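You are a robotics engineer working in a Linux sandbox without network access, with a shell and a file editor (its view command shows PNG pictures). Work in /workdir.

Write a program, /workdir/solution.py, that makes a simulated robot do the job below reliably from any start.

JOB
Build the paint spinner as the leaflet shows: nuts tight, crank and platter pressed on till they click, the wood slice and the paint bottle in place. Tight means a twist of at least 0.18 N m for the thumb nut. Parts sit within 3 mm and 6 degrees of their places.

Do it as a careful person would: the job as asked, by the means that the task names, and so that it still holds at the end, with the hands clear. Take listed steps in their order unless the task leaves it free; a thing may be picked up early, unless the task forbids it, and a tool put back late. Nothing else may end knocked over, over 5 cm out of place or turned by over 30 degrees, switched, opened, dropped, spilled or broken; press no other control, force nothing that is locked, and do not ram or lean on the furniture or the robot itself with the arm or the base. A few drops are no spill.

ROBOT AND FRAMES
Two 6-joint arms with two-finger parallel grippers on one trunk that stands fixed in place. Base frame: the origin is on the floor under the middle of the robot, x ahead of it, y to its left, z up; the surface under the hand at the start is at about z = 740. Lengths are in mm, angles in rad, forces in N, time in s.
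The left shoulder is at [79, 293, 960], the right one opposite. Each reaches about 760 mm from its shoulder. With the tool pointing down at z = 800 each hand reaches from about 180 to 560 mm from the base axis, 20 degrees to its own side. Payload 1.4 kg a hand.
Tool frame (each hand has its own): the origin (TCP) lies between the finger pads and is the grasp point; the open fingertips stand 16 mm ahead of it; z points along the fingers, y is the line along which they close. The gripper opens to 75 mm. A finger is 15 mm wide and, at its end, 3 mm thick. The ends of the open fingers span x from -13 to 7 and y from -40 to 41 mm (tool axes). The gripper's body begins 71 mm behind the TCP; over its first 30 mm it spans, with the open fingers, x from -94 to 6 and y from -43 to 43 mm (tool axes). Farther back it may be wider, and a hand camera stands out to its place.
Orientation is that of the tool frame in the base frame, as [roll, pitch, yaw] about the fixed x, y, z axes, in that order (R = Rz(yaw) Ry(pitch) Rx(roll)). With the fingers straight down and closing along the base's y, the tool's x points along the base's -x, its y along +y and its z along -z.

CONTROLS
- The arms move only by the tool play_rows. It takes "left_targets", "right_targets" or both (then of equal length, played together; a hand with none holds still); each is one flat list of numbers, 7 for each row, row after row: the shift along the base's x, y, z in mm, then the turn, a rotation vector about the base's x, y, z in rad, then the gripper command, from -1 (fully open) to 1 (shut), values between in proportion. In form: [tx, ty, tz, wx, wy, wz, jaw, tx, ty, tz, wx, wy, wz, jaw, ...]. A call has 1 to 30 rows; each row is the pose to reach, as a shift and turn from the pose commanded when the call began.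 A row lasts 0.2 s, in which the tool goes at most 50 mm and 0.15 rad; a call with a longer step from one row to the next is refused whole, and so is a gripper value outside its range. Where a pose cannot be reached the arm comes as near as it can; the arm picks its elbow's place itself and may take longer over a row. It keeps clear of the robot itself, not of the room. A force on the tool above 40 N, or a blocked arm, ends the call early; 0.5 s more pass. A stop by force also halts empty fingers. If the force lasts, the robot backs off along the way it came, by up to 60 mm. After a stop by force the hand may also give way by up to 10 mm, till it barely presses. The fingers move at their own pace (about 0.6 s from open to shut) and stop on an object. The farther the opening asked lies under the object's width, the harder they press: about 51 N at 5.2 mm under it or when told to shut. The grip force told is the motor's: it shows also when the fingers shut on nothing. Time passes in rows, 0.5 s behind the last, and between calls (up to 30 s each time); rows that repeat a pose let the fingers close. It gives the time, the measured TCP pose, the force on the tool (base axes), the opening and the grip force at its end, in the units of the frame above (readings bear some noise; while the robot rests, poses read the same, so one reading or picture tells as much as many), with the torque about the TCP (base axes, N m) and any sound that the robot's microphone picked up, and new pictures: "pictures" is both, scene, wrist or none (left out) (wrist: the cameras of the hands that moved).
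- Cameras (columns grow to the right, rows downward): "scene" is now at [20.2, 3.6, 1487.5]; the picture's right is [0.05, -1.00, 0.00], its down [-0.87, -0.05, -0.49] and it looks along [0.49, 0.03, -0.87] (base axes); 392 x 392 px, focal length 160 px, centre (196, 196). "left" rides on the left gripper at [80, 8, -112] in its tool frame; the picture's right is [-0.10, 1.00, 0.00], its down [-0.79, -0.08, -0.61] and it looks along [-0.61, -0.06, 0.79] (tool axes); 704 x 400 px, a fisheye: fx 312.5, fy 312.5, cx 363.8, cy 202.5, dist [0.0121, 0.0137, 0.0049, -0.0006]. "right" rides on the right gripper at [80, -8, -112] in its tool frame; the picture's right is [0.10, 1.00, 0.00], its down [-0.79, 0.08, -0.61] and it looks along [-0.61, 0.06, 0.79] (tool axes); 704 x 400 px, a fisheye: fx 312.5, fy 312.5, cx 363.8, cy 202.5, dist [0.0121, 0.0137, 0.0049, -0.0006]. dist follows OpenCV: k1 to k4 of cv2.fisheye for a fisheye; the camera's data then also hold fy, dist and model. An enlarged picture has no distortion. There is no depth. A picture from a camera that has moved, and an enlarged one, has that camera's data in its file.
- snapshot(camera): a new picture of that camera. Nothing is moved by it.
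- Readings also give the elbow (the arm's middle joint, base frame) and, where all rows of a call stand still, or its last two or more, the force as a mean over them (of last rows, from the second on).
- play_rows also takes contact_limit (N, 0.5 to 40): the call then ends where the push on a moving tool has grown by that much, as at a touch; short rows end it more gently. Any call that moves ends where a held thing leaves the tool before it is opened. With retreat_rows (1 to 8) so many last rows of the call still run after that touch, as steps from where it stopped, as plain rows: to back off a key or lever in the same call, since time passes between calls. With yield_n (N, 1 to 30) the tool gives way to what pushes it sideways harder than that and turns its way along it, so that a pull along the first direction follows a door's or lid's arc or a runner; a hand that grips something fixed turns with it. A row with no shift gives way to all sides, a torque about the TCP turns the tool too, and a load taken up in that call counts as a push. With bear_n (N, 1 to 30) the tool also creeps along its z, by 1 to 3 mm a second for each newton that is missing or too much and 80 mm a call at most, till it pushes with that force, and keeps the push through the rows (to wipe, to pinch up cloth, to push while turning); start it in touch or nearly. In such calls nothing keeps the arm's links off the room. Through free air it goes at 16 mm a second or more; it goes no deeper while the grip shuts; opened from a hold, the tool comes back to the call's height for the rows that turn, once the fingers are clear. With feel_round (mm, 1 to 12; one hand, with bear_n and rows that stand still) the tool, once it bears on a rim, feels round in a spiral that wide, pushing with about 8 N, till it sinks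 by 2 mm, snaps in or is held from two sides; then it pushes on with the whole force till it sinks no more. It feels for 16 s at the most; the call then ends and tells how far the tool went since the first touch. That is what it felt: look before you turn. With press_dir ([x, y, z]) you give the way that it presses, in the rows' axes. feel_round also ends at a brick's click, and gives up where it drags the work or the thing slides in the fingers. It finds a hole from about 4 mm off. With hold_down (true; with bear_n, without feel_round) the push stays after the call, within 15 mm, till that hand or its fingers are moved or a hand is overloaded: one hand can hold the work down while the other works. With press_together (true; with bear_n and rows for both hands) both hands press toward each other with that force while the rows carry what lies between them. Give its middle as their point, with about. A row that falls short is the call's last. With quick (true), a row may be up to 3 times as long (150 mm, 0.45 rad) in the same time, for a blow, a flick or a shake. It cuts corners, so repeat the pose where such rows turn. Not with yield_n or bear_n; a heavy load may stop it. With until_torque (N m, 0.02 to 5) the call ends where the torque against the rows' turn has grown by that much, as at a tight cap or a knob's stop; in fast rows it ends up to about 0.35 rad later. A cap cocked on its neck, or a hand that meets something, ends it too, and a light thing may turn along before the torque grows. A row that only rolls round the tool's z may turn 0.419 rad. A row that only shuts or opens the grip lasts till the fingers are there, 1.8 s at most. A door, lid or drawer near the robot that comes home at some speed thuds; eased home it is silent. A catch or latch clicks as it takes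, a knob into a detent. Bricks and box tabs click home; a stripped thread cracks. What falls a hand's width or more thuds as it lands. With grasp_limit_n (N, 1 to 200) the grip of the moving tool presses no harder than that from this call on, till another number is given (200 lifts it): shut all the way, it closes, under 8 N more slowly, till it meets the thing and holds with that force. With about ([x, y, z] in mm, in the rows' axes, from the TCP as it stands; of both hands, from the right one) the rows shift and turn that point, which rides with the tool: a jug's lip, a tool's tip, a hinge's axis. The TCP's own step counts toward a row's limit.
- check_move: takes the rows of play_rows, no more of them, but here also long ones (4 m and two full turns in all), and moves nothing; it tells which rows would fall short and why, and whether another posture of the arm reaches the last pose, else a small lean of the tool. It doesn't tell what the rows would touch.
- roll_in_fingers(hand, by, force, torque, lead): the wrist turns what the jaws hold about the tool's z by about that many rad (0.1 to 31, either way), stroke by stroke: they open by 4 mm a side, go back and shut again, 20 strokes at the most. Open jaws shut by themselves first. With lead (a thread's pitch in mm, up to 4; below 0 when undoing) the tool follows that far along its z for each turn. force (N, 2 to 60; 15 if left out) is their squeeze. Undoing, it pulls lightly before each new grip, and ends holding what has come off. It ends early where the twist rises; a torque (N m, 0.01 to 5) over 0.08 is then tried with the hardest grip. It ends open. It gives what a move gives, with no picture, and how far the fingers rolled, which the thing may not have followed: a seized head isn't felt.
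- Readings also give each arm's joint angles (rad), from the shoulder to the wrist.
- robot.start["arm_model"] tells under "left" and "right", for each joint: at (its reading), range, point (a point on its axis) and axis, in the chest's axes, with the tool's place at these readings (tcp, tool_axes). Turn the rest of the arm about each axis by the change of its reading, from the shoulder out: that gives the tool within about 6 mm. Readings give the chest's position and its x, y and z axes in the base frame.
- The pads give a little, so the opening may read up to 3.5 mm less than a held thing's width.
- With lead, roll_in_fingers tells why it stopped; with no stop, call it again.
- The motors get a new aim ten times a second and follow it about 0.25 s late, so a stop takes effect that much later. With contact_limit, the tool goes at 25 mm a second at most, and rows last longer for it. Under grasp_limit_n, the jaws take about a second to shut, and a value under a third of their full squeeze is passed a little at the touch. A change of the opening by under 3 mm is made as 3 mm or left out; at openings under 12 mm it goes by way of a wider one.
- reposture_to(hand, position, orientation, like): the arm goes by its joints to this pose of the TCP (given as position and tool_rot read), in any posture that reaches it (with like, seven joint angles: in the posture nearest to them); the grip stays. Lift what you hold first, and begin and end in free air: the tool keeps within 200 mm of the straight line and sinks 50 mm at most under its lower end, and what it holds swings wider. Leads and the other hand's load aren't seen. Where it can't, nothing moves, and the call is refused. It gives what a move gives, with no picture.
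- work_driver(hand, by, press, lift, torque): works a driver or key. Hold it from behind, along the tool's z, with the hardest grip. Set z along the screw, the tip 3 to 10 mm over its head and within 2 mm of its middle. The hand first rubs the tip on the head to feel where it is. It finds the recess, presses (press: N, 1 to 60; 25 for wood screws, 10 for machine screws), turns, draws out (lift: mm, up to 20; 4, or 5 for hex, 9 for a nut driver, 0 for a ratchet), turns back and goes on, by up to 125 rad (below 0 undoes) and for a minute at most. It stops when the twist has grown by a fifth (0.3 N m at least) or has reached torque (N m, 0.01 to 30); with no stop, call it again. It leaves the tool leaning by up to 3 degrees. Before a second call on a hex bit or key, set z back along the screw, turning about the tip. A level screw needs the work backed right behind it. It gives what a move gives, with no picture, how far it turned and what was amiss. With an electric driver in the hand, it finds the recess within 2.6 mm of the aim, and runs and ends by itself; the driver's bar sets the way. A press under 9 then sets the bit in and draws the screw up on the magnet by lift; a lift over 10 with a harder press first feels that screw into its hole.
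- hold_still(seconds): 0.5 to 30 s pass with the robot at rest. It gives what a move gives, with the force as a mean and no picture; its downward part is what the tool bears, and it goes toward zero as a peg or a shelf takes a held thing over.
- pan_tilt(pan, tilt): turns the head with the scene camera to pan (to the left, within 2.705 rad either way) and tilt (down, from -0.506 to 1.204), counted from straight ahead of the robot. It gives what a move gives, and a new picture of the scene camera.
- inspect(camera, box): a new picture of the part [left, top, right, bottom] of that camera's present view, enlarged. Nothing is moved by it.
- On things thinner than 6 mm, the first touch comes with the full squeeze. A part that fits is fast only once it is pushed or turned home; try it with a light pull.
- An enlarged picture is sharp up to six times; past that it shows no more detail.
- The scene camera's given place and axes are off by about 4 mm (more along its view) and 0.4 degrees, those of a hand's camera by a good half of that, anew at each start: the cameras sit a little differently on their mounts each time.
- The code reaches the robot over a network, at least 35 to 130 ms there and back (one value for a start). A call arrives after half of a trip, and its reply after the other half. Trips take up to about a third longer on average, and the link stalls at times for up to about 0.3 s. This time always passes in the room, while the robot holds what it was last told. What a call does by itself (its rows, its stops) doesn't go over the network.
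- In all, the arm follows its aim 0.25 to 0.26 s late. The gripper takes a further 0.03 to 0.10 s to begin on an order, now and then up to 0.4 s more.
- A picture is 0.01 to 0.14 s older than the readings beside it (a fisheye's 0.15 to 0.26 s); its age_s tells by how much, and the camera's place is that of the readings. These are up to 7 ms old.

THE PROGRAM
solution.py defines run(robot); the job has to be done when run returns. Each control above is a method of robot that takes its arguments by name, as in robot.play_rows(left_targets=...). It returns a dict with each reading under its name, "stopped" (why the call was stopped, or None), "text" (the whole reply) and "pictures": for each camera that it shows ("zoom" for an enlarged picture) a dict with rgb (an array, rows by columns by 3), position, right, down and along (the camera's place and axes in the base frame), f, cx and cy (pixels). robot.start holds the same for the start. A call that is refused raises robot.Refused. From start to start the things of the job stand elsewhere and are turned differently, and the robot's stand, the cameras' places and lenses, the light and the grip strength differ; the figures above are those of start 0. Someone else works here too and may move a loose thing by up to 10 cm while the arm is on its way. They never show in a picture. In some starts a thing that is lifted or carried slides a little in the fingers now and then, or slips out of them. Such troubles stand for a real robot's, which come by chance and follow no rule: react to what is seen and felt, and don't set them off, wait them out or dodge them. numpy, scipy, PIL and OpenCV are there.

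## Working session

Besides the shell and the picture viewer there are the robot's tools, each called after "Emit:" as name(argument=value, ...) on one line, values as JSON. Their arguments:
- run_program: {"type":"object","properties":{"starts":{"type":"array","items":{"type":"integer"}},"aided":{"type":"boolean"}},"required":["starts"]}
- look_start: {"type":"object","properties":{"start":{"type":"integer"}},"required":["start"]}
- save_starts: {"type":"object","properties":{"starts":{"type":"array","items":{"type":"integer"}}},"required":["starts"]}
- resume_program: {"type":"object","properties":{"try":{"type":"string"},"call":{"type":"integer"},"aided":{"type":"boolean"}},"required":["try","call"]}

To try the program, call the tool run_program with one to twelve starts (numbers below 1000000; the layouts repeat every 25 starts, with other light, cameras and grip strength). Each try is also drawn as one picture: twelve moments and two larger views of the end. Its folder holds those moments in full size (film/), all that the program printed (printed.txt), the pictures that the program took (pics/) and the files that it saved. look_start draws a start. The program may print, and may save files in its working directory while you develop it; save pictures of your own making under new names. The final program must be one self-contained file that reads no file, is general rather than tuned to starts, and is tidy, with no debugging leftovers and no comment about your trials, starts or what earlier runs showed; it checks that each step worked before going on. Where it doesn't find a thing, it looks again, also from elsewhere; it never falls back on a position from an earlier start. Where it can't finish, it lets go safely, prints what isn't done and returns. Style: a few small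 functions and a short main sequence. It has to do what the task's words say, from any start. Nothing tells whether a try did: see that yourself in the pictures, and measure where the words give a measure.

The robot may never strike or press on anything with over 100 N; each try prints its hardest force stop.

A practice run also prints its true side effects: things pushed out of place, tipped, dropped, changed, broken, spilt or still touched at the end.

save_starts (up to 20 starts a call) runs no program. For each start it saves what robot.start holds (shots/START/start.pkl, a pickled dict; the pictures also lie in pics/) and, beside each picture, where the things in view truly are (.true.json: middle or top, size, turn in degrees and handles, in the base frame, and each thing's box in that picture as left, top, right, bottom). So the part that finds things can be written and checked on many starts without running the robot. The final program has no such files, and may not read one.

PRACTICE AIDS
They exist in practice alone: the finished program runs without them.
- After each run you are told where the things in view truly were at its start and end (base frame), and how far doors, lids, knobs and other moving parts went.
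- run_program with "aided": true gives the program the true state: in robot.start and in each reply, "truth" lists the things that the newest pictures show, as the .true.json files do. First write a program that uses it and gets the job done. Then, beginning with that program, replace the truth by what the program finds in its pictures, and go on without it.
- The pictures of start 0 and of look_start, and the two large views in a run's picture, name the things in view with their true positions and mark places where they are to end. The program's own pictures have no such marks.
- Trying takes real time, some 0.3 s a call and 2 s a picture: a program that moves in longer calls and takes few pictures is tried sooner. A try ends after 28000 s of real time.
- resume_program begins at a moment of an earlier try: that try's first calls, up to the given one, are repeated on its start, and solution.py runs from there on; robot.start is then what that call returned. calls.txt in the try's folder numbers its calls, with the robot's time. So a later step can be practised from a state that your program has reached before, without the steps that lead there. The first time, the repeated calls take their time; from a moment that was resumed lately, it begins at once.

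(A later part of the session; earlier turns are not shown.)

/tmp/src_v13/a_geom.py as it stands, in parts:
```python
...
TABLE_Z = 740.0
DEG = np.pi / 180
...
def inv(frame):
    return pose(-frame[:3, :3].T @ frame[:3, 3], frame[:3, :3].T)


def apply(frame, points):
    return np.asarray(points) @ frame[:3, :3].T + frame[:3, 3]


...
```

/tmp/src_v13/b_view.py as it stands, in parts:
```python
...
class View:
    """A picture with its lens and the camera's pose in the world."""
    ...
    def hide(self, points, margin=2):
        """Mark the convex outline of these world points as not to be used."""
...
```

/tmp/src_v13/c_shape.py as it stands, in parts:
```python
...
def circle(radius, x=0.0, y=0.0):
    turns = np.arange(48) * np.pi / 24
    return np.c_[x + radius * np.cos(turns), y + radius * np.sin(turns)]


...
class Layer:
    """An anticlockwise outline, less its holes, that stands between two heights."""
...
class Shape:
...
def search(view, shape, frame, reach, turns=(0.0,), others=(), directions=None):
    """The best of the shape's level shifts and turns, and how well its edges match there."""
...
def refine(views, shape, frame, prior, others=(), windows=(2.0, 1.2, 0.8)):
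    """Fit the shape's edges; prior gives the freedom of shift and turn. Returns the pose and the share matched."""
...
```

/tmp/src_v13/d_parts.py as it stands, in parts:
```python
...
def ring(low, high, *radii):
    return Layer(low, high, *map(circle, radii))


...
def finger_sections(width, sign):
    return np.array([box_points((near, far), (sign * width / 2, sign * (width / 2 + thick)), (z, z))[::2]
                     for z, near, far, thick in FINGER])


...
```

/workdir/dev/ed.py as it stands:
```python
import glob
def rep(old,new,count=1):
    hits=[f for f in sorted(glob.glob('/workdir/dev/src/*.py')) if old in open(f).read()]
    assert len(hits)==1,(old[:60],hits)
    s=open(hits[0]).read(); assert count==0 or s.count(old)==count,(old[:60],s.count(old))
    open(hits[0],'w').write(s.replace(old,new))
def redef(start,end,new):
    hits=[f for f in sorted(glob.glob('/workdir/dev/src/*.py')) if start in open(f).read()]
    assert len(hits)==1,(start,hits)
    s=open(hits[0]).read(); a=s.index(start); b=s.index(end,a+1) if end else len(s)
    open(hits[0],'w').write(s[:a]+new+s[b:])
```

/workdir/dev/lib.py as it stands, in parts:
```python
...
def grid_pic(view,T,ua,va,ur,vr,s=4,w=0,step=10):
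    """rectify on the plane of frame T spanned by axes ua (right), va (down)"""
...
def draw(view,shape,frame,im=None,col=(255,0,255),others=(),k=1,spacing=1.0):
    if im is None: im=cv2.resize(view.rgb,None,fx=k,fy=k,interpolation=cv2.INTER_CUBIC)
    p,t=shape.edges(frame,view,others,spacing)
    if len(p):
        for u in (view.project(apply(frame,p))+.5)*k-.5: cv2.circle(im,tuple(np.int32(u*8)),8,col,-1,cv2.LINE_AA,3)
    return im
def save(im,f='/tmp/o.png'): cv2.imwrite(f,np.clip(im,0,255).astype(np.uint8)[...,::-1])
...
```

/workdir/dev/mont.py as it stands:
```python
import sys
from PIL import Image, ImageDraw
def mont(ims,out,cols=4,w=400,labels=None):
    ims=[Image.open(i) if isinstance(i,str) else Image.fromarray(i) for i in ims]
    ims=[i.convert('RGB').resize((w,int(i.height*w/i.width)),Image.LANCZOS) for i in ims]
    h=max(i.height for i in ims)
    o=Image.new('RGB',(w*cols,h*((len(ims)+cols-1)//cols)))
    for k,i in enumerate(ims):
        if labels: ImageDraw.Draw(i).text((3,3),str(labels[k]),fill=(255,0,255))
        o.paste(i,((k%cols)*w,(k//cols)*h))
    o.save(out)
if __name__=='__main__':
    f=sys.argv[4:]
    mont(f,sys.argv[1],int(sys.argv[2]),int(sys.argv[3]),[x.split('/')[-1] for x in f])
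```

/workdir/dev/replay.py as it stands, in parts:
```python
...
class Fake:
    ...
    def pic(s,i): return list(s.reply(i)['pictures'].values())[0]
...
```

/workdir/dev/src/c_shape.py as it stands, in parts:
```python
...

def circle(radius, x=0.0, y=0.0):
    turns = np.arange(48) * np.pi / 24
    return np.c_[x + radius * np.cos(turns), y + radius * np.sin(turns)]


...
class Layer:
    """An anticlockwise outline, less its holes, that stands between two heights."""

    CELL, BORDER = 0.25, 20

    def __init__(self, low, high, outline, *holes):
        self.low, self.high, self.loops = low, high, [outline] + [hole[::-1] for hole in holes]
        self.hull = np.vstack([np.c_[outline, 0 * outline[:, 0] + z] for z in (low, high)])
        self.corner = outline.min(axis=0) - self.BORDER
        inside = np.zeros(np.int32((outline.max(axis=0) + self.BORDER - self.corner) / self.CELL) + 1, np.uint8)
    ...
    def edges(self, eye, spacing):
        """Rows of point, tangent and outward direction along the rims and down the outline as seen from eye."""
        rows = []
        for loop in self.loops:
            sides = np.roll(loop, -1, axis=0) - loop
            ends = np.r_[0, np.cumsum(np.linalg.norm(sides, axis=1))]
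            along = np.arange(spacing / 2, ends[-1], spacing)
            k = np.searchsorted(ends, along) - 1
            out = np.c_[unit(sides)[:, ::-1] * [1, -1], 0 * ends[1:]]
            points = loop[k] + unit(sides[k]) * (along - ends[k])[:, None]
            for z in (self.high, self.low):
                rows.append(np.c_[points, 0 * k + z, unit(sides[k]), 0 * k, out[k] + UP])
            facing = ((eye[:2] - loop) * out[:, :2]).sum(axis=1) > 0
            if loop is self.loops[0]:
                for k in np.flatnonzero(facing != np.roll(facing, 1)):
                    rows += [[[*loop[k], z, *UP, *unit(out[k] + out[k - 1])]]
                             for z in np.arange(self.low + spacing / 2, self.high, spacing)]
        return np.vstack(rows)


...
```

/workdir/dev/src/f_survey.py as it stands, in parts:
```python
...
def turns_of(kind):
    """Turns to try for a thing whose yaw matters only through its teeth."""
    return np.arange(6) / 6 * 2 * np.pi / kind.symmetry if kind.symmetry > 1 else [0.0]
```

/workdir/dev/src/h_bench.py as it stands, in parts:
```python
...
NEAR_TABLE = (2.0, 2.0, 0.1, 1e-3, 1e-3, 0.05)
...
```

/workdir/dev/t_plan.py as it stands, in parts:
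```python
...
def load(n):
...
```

View /tmp/o.png

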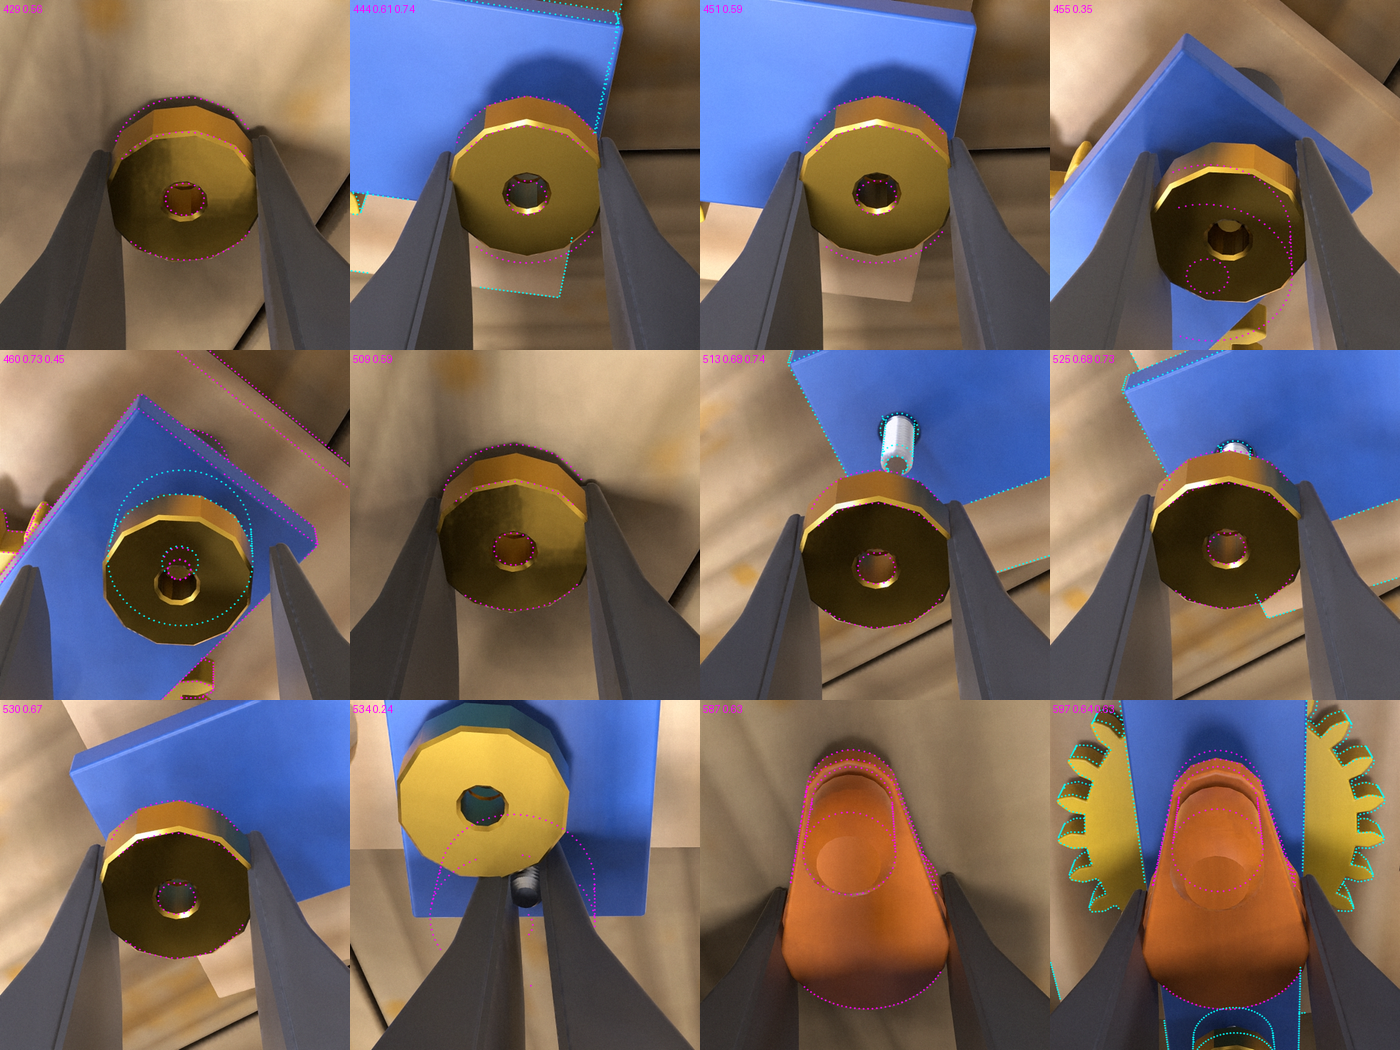

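```bash
cd /workdir; cat > /tmp/a.py <<'E'
exec(open('dev/lib.py').read())
import json
seen={}
for f in glob.glob('shots/[0-9]/pics/*.true.json'):
    for t in json.load(open(f))['things']: seen.setdefault(t['name'],t)
for k,t in seen.items(): print(k,{a:b for a,b in t.items() if a in('size','handles','top')})
r='runs/015_start20'; F=Fake(r); S=pickle.load(open(r+'/shots.pkl','rb'))
def get(call):
    for out,frame,share in S:
        if out[-1][0]==call:
            v=View(F.pic(call)); v.frame=out[-1][1]; return v,frame
ims=[]
for c,w in ((397,13),(397,0.8),(503,13)):
    v,T=get(c); ims.append(grid_pic(v,T,0,1,(-17,17),(17,-17),13,w,5))
for c,w in ((547,19),(547,38),(582,19)):
    v,T=get(c); ims.append(grid_pic(v,T,0,1,(-23,47),(35,-35),6.3,w,5))
mont(ims,'/tmp/o.png',3,460,['']*6)
E
python3 /tmp/a.py
```

```text
spinner base {'size': [280.0, 134.0, 61.0]}
thick washer {'size': [22.0, 22.0, 8.0]}
large gear {'size': [90.0, 90.0, 38.0]}
medium gear {'size': [54.0, 55.0, 21.0]}
small gear {'size': [41.0, 39.0, 38.0]}
spacer sleeve {'size': [18.0, 18.0, 22.0]}
gear cover {'size': [272.0, 42.0, 12.0]}
splash guard {'size': [108.0, 108.0, 35.0]}
bare wood slice {'size': [48.0, 48.0, 16.0]}
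paint dropper bottle {'size': [28.0, 28.0, 78.0]}
thumb nut {'size': [26.0, 26.0, 13.0]}
crank {'size': [58.0, 36.0, 39.0]}
platter {'size': [58.0, 58.0, 21.0]}
```

View /tmp/o.png

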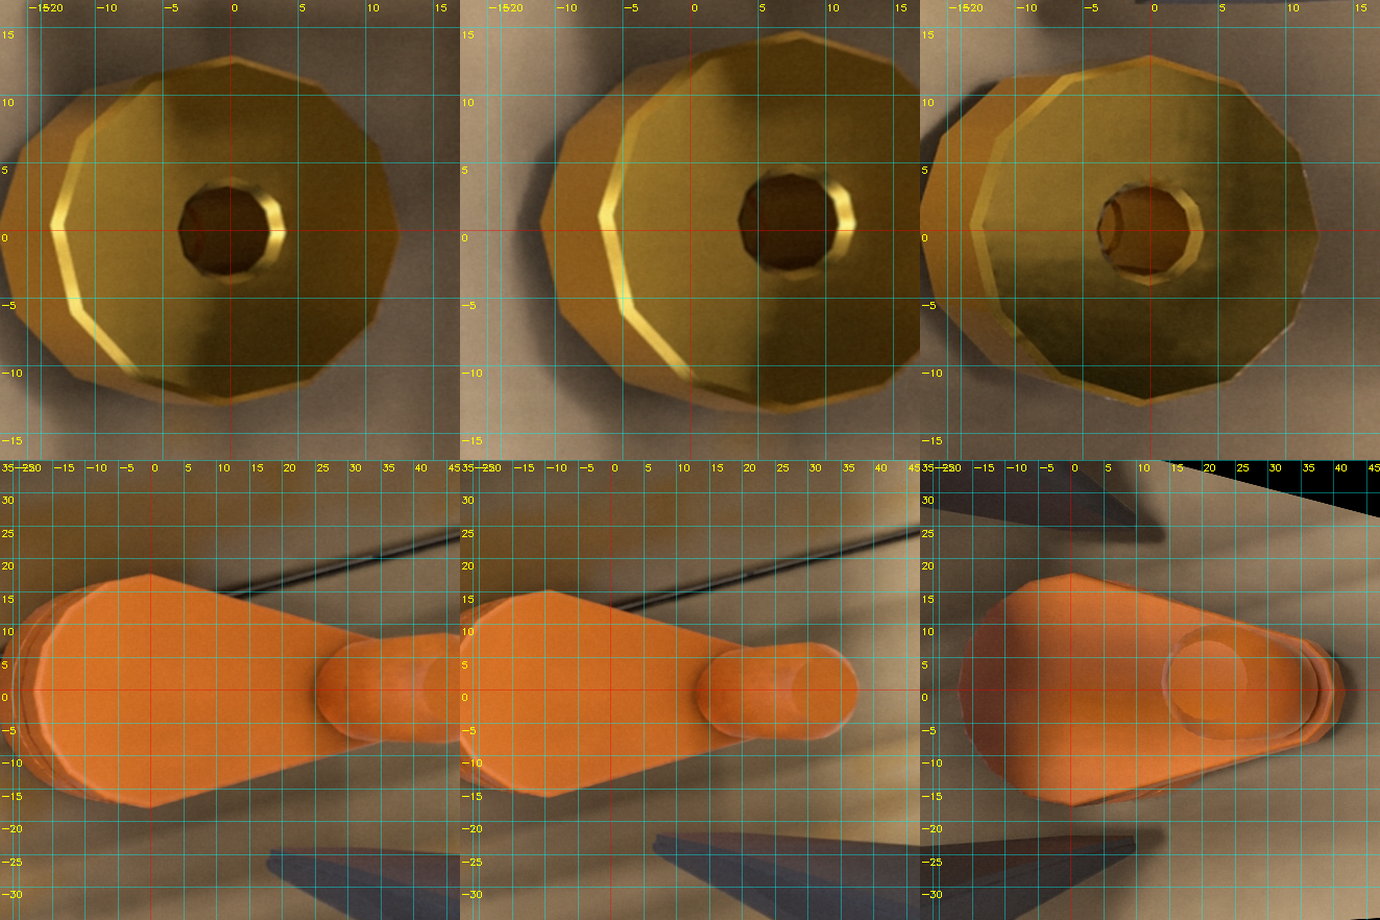

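```bash
cd /workdir; cat > /tmp/e.py <<'E'
exec(open('dev/ed.py').read())
rep('''def circle(radius, x=0.0, y=0.0):
    turns = np.arange(48) * np.pi / 24
''','''def circle(radius, x=0.0, y=0.0, corners=48, first=0.0):
    turns = first + np.arange(corners) * 2 * np.pi / corners
''')
rep('''    """An anticlockwise outline, less its holes, that stands between two heights."""''','''    """An anticlockwise outline, less its holes, that stands between two heights. A thin one shows its top rim only."""''')
rep('''            for z in (self.high, self.low):
                rows.append''','''            for z in (self.high, self.low)[:1 + (self.high - self.low > 1.1)]:
                rows.append''')
rep('''            if loop is self.loops[0]:
''','''            if loop is self.loops[0] and self.high - self.low > 1.1:
''')
rep('''    return np.arange(6) / 6 * 2 * np.pi / kind.symmetry if''','''    return np.arange(-3, 3) / 6 * 2 * np.pi / kind.symmetry if''')
E
python3 /tmp/e.py
cat > dev/fitshape.py <<'E'
exec(open('dev/lib.py').read())
import re
def groups(runs,name,maxn=8):
    """zoom views of a thing at rest on the table"""
    G=[]
    for r in runs:
        F=Fake(r); S=pickle.load(open(r+'/shots.pkl','rb'))
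        calls=[int(l.split()[0]) for l in open(r+'/notes.txt') if re.match(r'\s*\d+\s+see '+name,l)]
        for out,frame,share in S:
            if out[-1][0] in calls and len(out)==2 and abs(frame[2,3]-TABLE_Z)<2:
                i=out[-1][0]; v=View(F.pic(i)); side=F.log[i][1]['camera']
                st=[e[2] for e in F.log[:i] if 'left_position' in e[2]][-1]
                if st[side+'_gripper_force']>10: continue
                v.frame=out[-1][1]; T=v.frame@inv(pickle.load(open(r+'/ckpt.pkl','rb'))[0]['arms'][side=='right']['mount'])
                for sg in (1,-1):
                    sec=finger_sections(st[side+'_width'],sg)
                    for p in zip(sec,sec[1:]): v.hide(apply(T,np.vstack(p)),int(v.focal/130))
                G.append([v,frame])
    return G[::max(1,len(G)//maxn)][:maxn]
def fit(G,make,p,turns=(0,),rounds=(0.6,0.3,0.15)):
    def score(p,upd=False):
        sh=make(**p); o=[]
        for g in G:
            f,s=refine([g[0]],sh,g[1],NEAR_TABLE,(),(0.6,0.5)); o.append(s)
            if upd: g[1]=f
        return np.mean(o)
    sh=make(**p)
    for g in G:
        g[1]=search(g[0],sh,g[1],1,turns)[1]; g[1]=refine([g[0]],sh,g[1],NEAR_TABLE)[0]
    best=score(p,True); print(best)
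    for d in rounds:
        for k in p:
            for sg in (1,-1):
                moved=False
                while True:
                    q=dict(p); q[k]+=sg*d; s=score(q)
                    if s>best+0.001: best,p,moved=s,q,True
                    else: break
                if moved: break
        best=score(p,True); print('%.3f'%best,{k:round(v,2) for k,v in p.items()},flush=True)
    sh=make(**p)
    mont([draw(g[0],sh,g[1]) for g in G],'/tmp/o_%s.png'%make.__name__,4,350,['']*len(G))
    return p
E
cat > /tmp/a.py <<'E'
exec(open('dev/fitshape.py').read())
R=['runs/015_start20','runs/015_start13']
P=lambda r,x=0,f=15*DEG: circle(r,x,0,12,f)
if sys.argv[1]=='n':
    def nut(R=13,r=12.3,h=3.2,H=3.9,lo=.7,hi=12.3,top=13): return Shape(Layer(lo,hi,P(R),P(h)),Layer(top-.7,top,P(r),P(H)))
    fit(groups(R,'thumb nut'),nut,dict(R=13,r=12.3,h=3.2,H=3.9,lo=.7,hi=12.3),np.arange(-3,3)*5*DEG,(0.3,0.15))
    def washer(R,r,h,H,lo,hi,top=8): return Shape(ring(lo,hi,R,h),ring(top-.7,top,r,H))
    fit(groups(R,'washer'),washer,dict(R=11,r=10.3,h=4.35,H=5,lo=.7,hi=7.3),(0,),(0.3,0.15))
    def sleeve(R,r,h,H,lo,hi,top=22): return Shape(ring(lo,hi,R,h),ring(top-.7,top,r,H))
    fit(groups(R,'sleeve'),sleeve,dict(R=9,r=8.3,h=3.35,H=4,lo=.7,hi=21.3),(0,),(0.3,0.15))
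else:
    def crank(R,r,x,b,lo,top,hub,hr,hx,hh,tr,tt):
        arm=lambda d: np.vstack([P(R-d,0,0)[3:10],P(r-d,x,0)[9:],P(r-d,x,0)[:4]])
        return Shape(Layer(lo,top-b,arm(0)),Layer(top-.7,top,arm(b)),ring(.7,lo,hub),Layer(top,hh,circle(hr,hx)),Layer(tt-.7,tt,circle(tr,hx)))
    fit(groups(R,'crank'),crank,dict(R=18,r=8,x=32,b=.7,lo=13.5,top=19,hub=17.5,hr=7.5,hx=32,hh=36.5,tr=5,tt=39))
E
python3 /tmp/a.py n > /tmp/n.txt & python3 /tmp/a.py c; wait; cat /tmp/n.txt; python3 -c "
import cv2,numpy as np
cv2.imwrite('/tmp/o.png',np.vstack([cv2.imread('/tmp/o_%s.png'%k)[:350] for k in ('crank','nut','washer','sleeve')]))"
```

```text
0.5402934007414053
0.630 {'R': 18, 'r': 8.6, 'x': 33.2, 'b': 0.1, 'lo': 14.1, 'top': 18.4, 'hub': 18.1, 'hr': 7.5, 'hx': 30.8, 'hh': 37.1, 'tr': 5, 'tt': 39}
0.657 {'R': 18, 'r': 8.6, 'x': 32.9, 'b': 0.1, 'lo': 13.5, 'top': 18.4, 'hub': 18.1, 'hr': 7.5, 'hx': 30.8, 'hh': 37.1, 'tr': 5, 'tt': 38.7}
0.680 {'R': 18.15, 'r': 8.6, 'x': 32.9, 'b': 0.1, 'lo': 13.35, 'top': 18.25, 'hub': 18.1, 'hr': 7.5, 'hx': 30.8, 'hh': 37.1, 'tr': 5, 'tt': 38.7}
0.7372872640522048
0.749 {'R': 13, 'r': 12.3, 'h': 3.2, 'H': 3.9, 'lo': 1.0, 'hi': 12.3}
0.768 {'R': 13, 'r': 12.45, 'h': 3.2, 'H': 3.9, 'lo': 1.0, 'hi': 12.3}
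0.8093836342706631
0.815 {'R': 11, 'r': 10.3, 'h': 4.35, 'H': 5, 'lo': 0.7, 'hi': 7.3}
0.846 {'R': 11, 'r': 10.45, 'h': 4.35, 'H': 5, 'lo': 0.7, 'hi': 7.15}
0.8026165688918672
0.802 {'R': 9, 'r': 8.3, 'h': 3.35, 'H': 4, 'lo': 0.7, 'hi': 21.3}
0.829 {'R': 9, 'r': 8.45, 'h': 3.35, 'H': 4, 'lo': 0.55, 'hi': 21.15}
```

View /tmp/o.png

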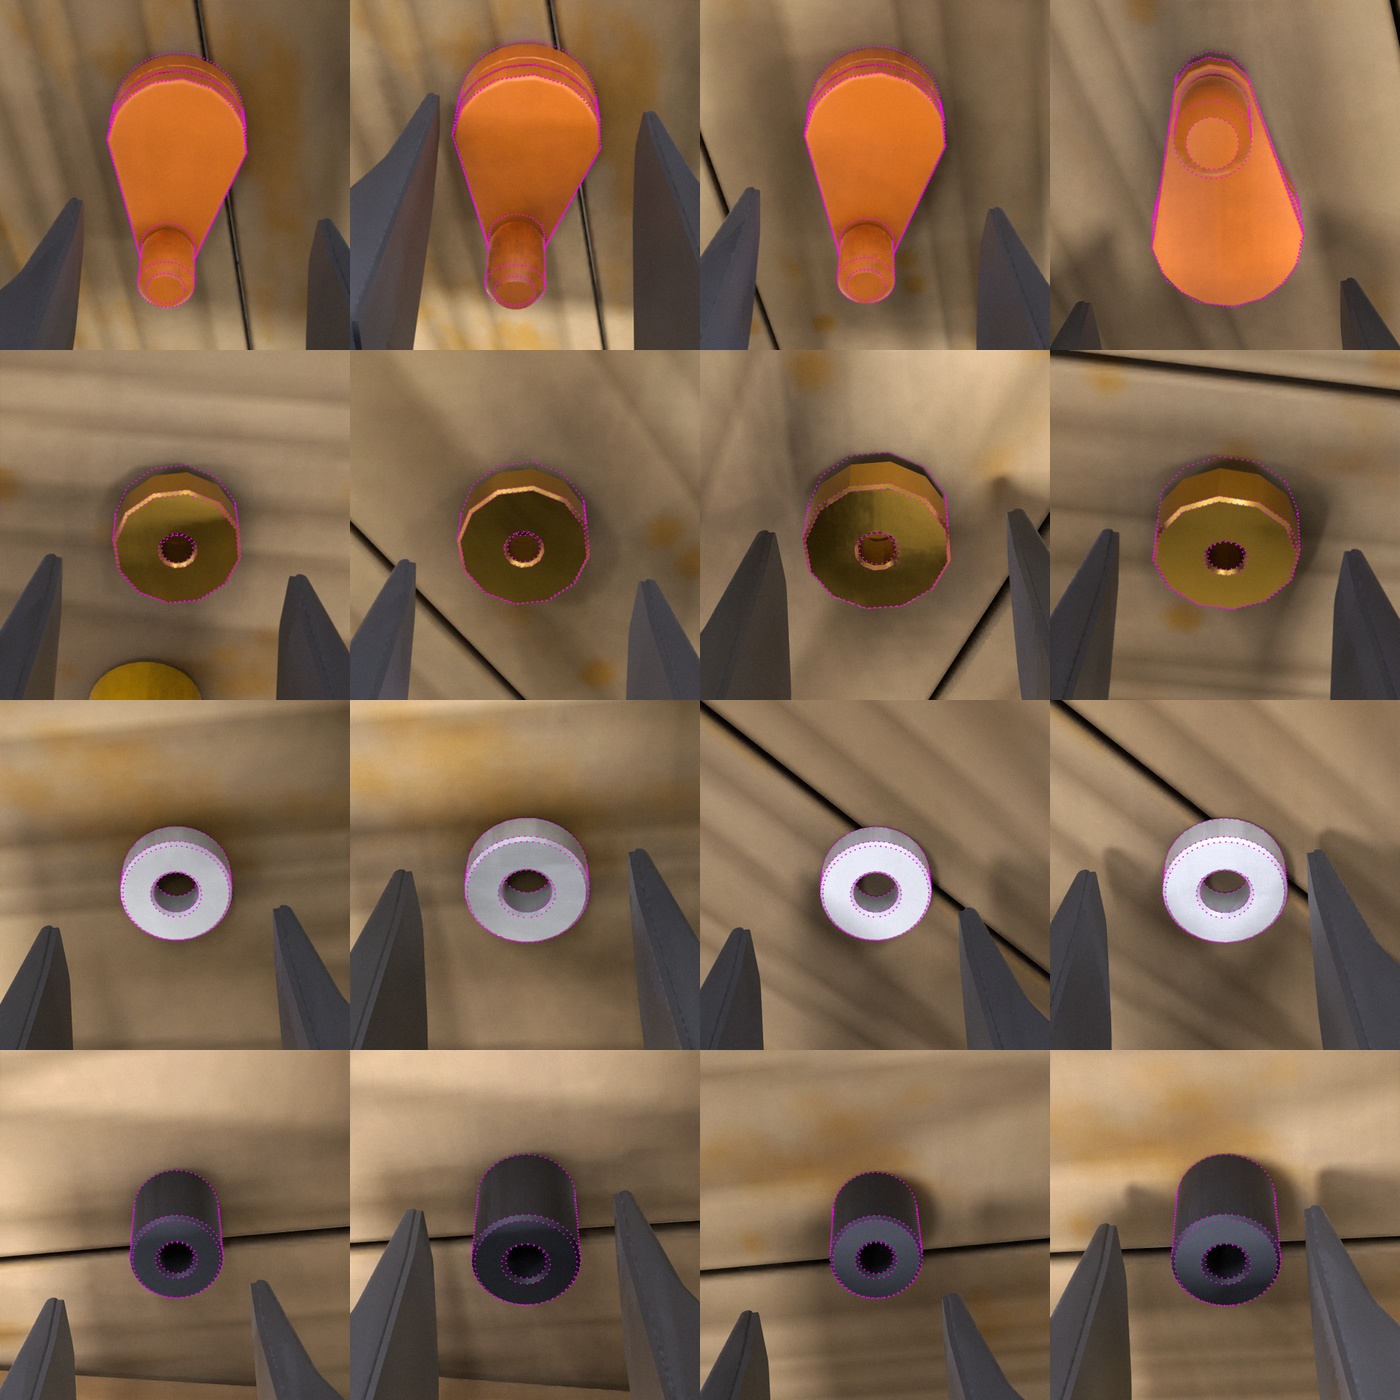

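```bash
cd /workdir; cat > /tmp/a.py <<'E'
exec(open('dev/fitshape.py').read())
R=['runs/015_start20','runs/015_start13']
P=lambda r,x=0,f=15*DEG: circle(r,x,0,12,f)
def nut(R=13,r=12.3,h=3.2,H=3.9,lo=.7,hi=12.3,top=13): return Shape(Layer(lo,hi,P(R),P(h)),Layer(top-.7,top,P(r),P(H)))
fit(groups(R,'thumb nut'),nut,dict(R=13,r=12.4,h=3.2,H=3.9,lo=4.2,hi=12.3),np.arange(-3,3)*5*DEG,(0.3,0.15))
F=Fake(R[0]); F2=Fake(R[1])
ims=[F.pic(553)['rgb'],F.pic(570)['rgb'],F.pic(582)['rgb'],F2.pic(424-2)['rgb'] if F2.log[422][0]=='inspect' else F2.pic([i for i in range(415,426) if F2.log[i][0]=='inspect'][-1])['rgb']]
mont(ims,'/tmp/o.png',2,700,['']*4)
E
python3 /tmp/a.py
```

```text
0.8190978812872276
0.839 {'R': 13, 'r': 12.4, 'h': 3.2, 'H': 3.9, 'lo': 4.5, 'hi': 12.3}
0.850 {'R': 13, 'r': 12.4, 'h': 3.35, 'H': 3.9, 'lo': 4.5, 'hi': 12.3}
```

View /tmp/o.png

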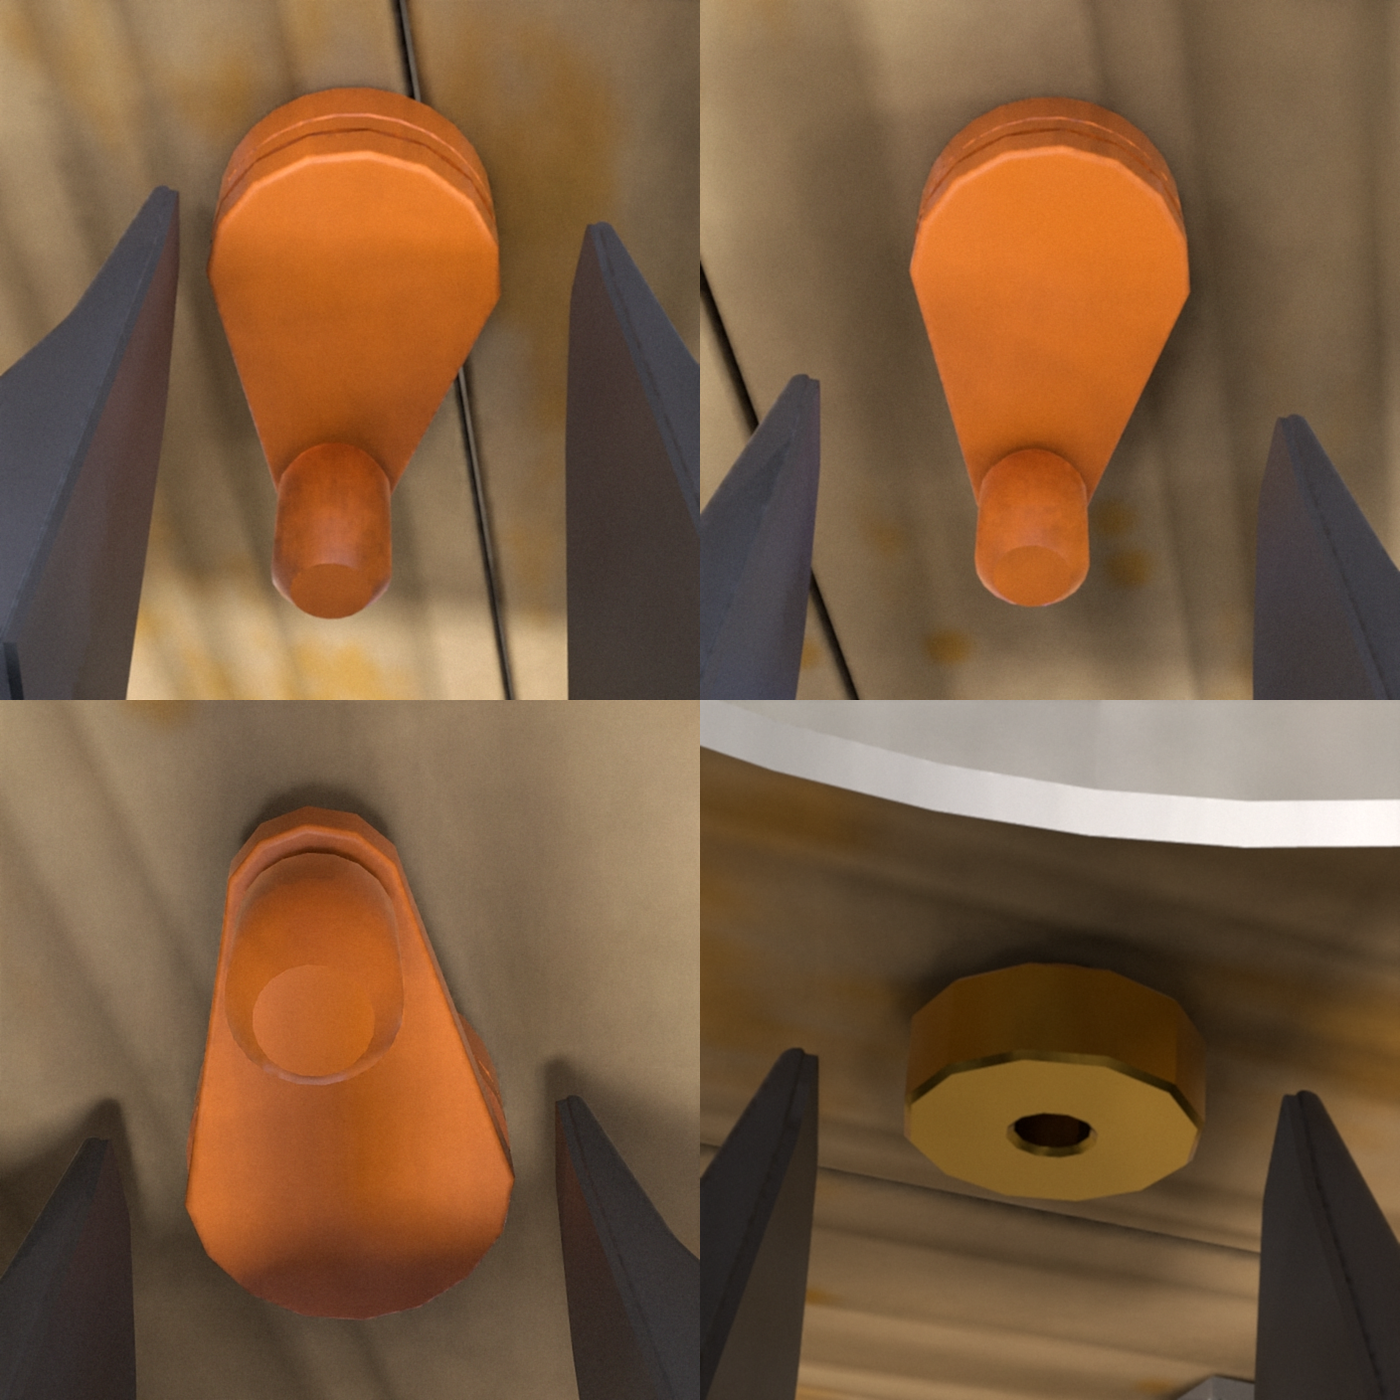

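```bash
cd /workdir; cat > /tmp/a.py <<'E'
exec(open('dev/fitshape.py').read())
R=['runs/015_start20']
P=lambda r,x=0,f=15*DEG: circle(r,x,0,12,f)
G=groups(R,'crank'); print(len(G))
V=[g[0] for g in G[2:]]; T=G[3][1]
ims=[]
for w in (0,9,13,18,19,38):
    a,b=[grid_pic(v,T,0,1,(-23,47),(22,-22),6.5,w,5) for v in (V[0],V[2])]
    ims.append(np.vstack([a,b]))
save(np.vstack([np.hstack(ims[:3]),np.hstack(ims[3:])]))
E
python3 /tmp/a.py
```

```text
5
```

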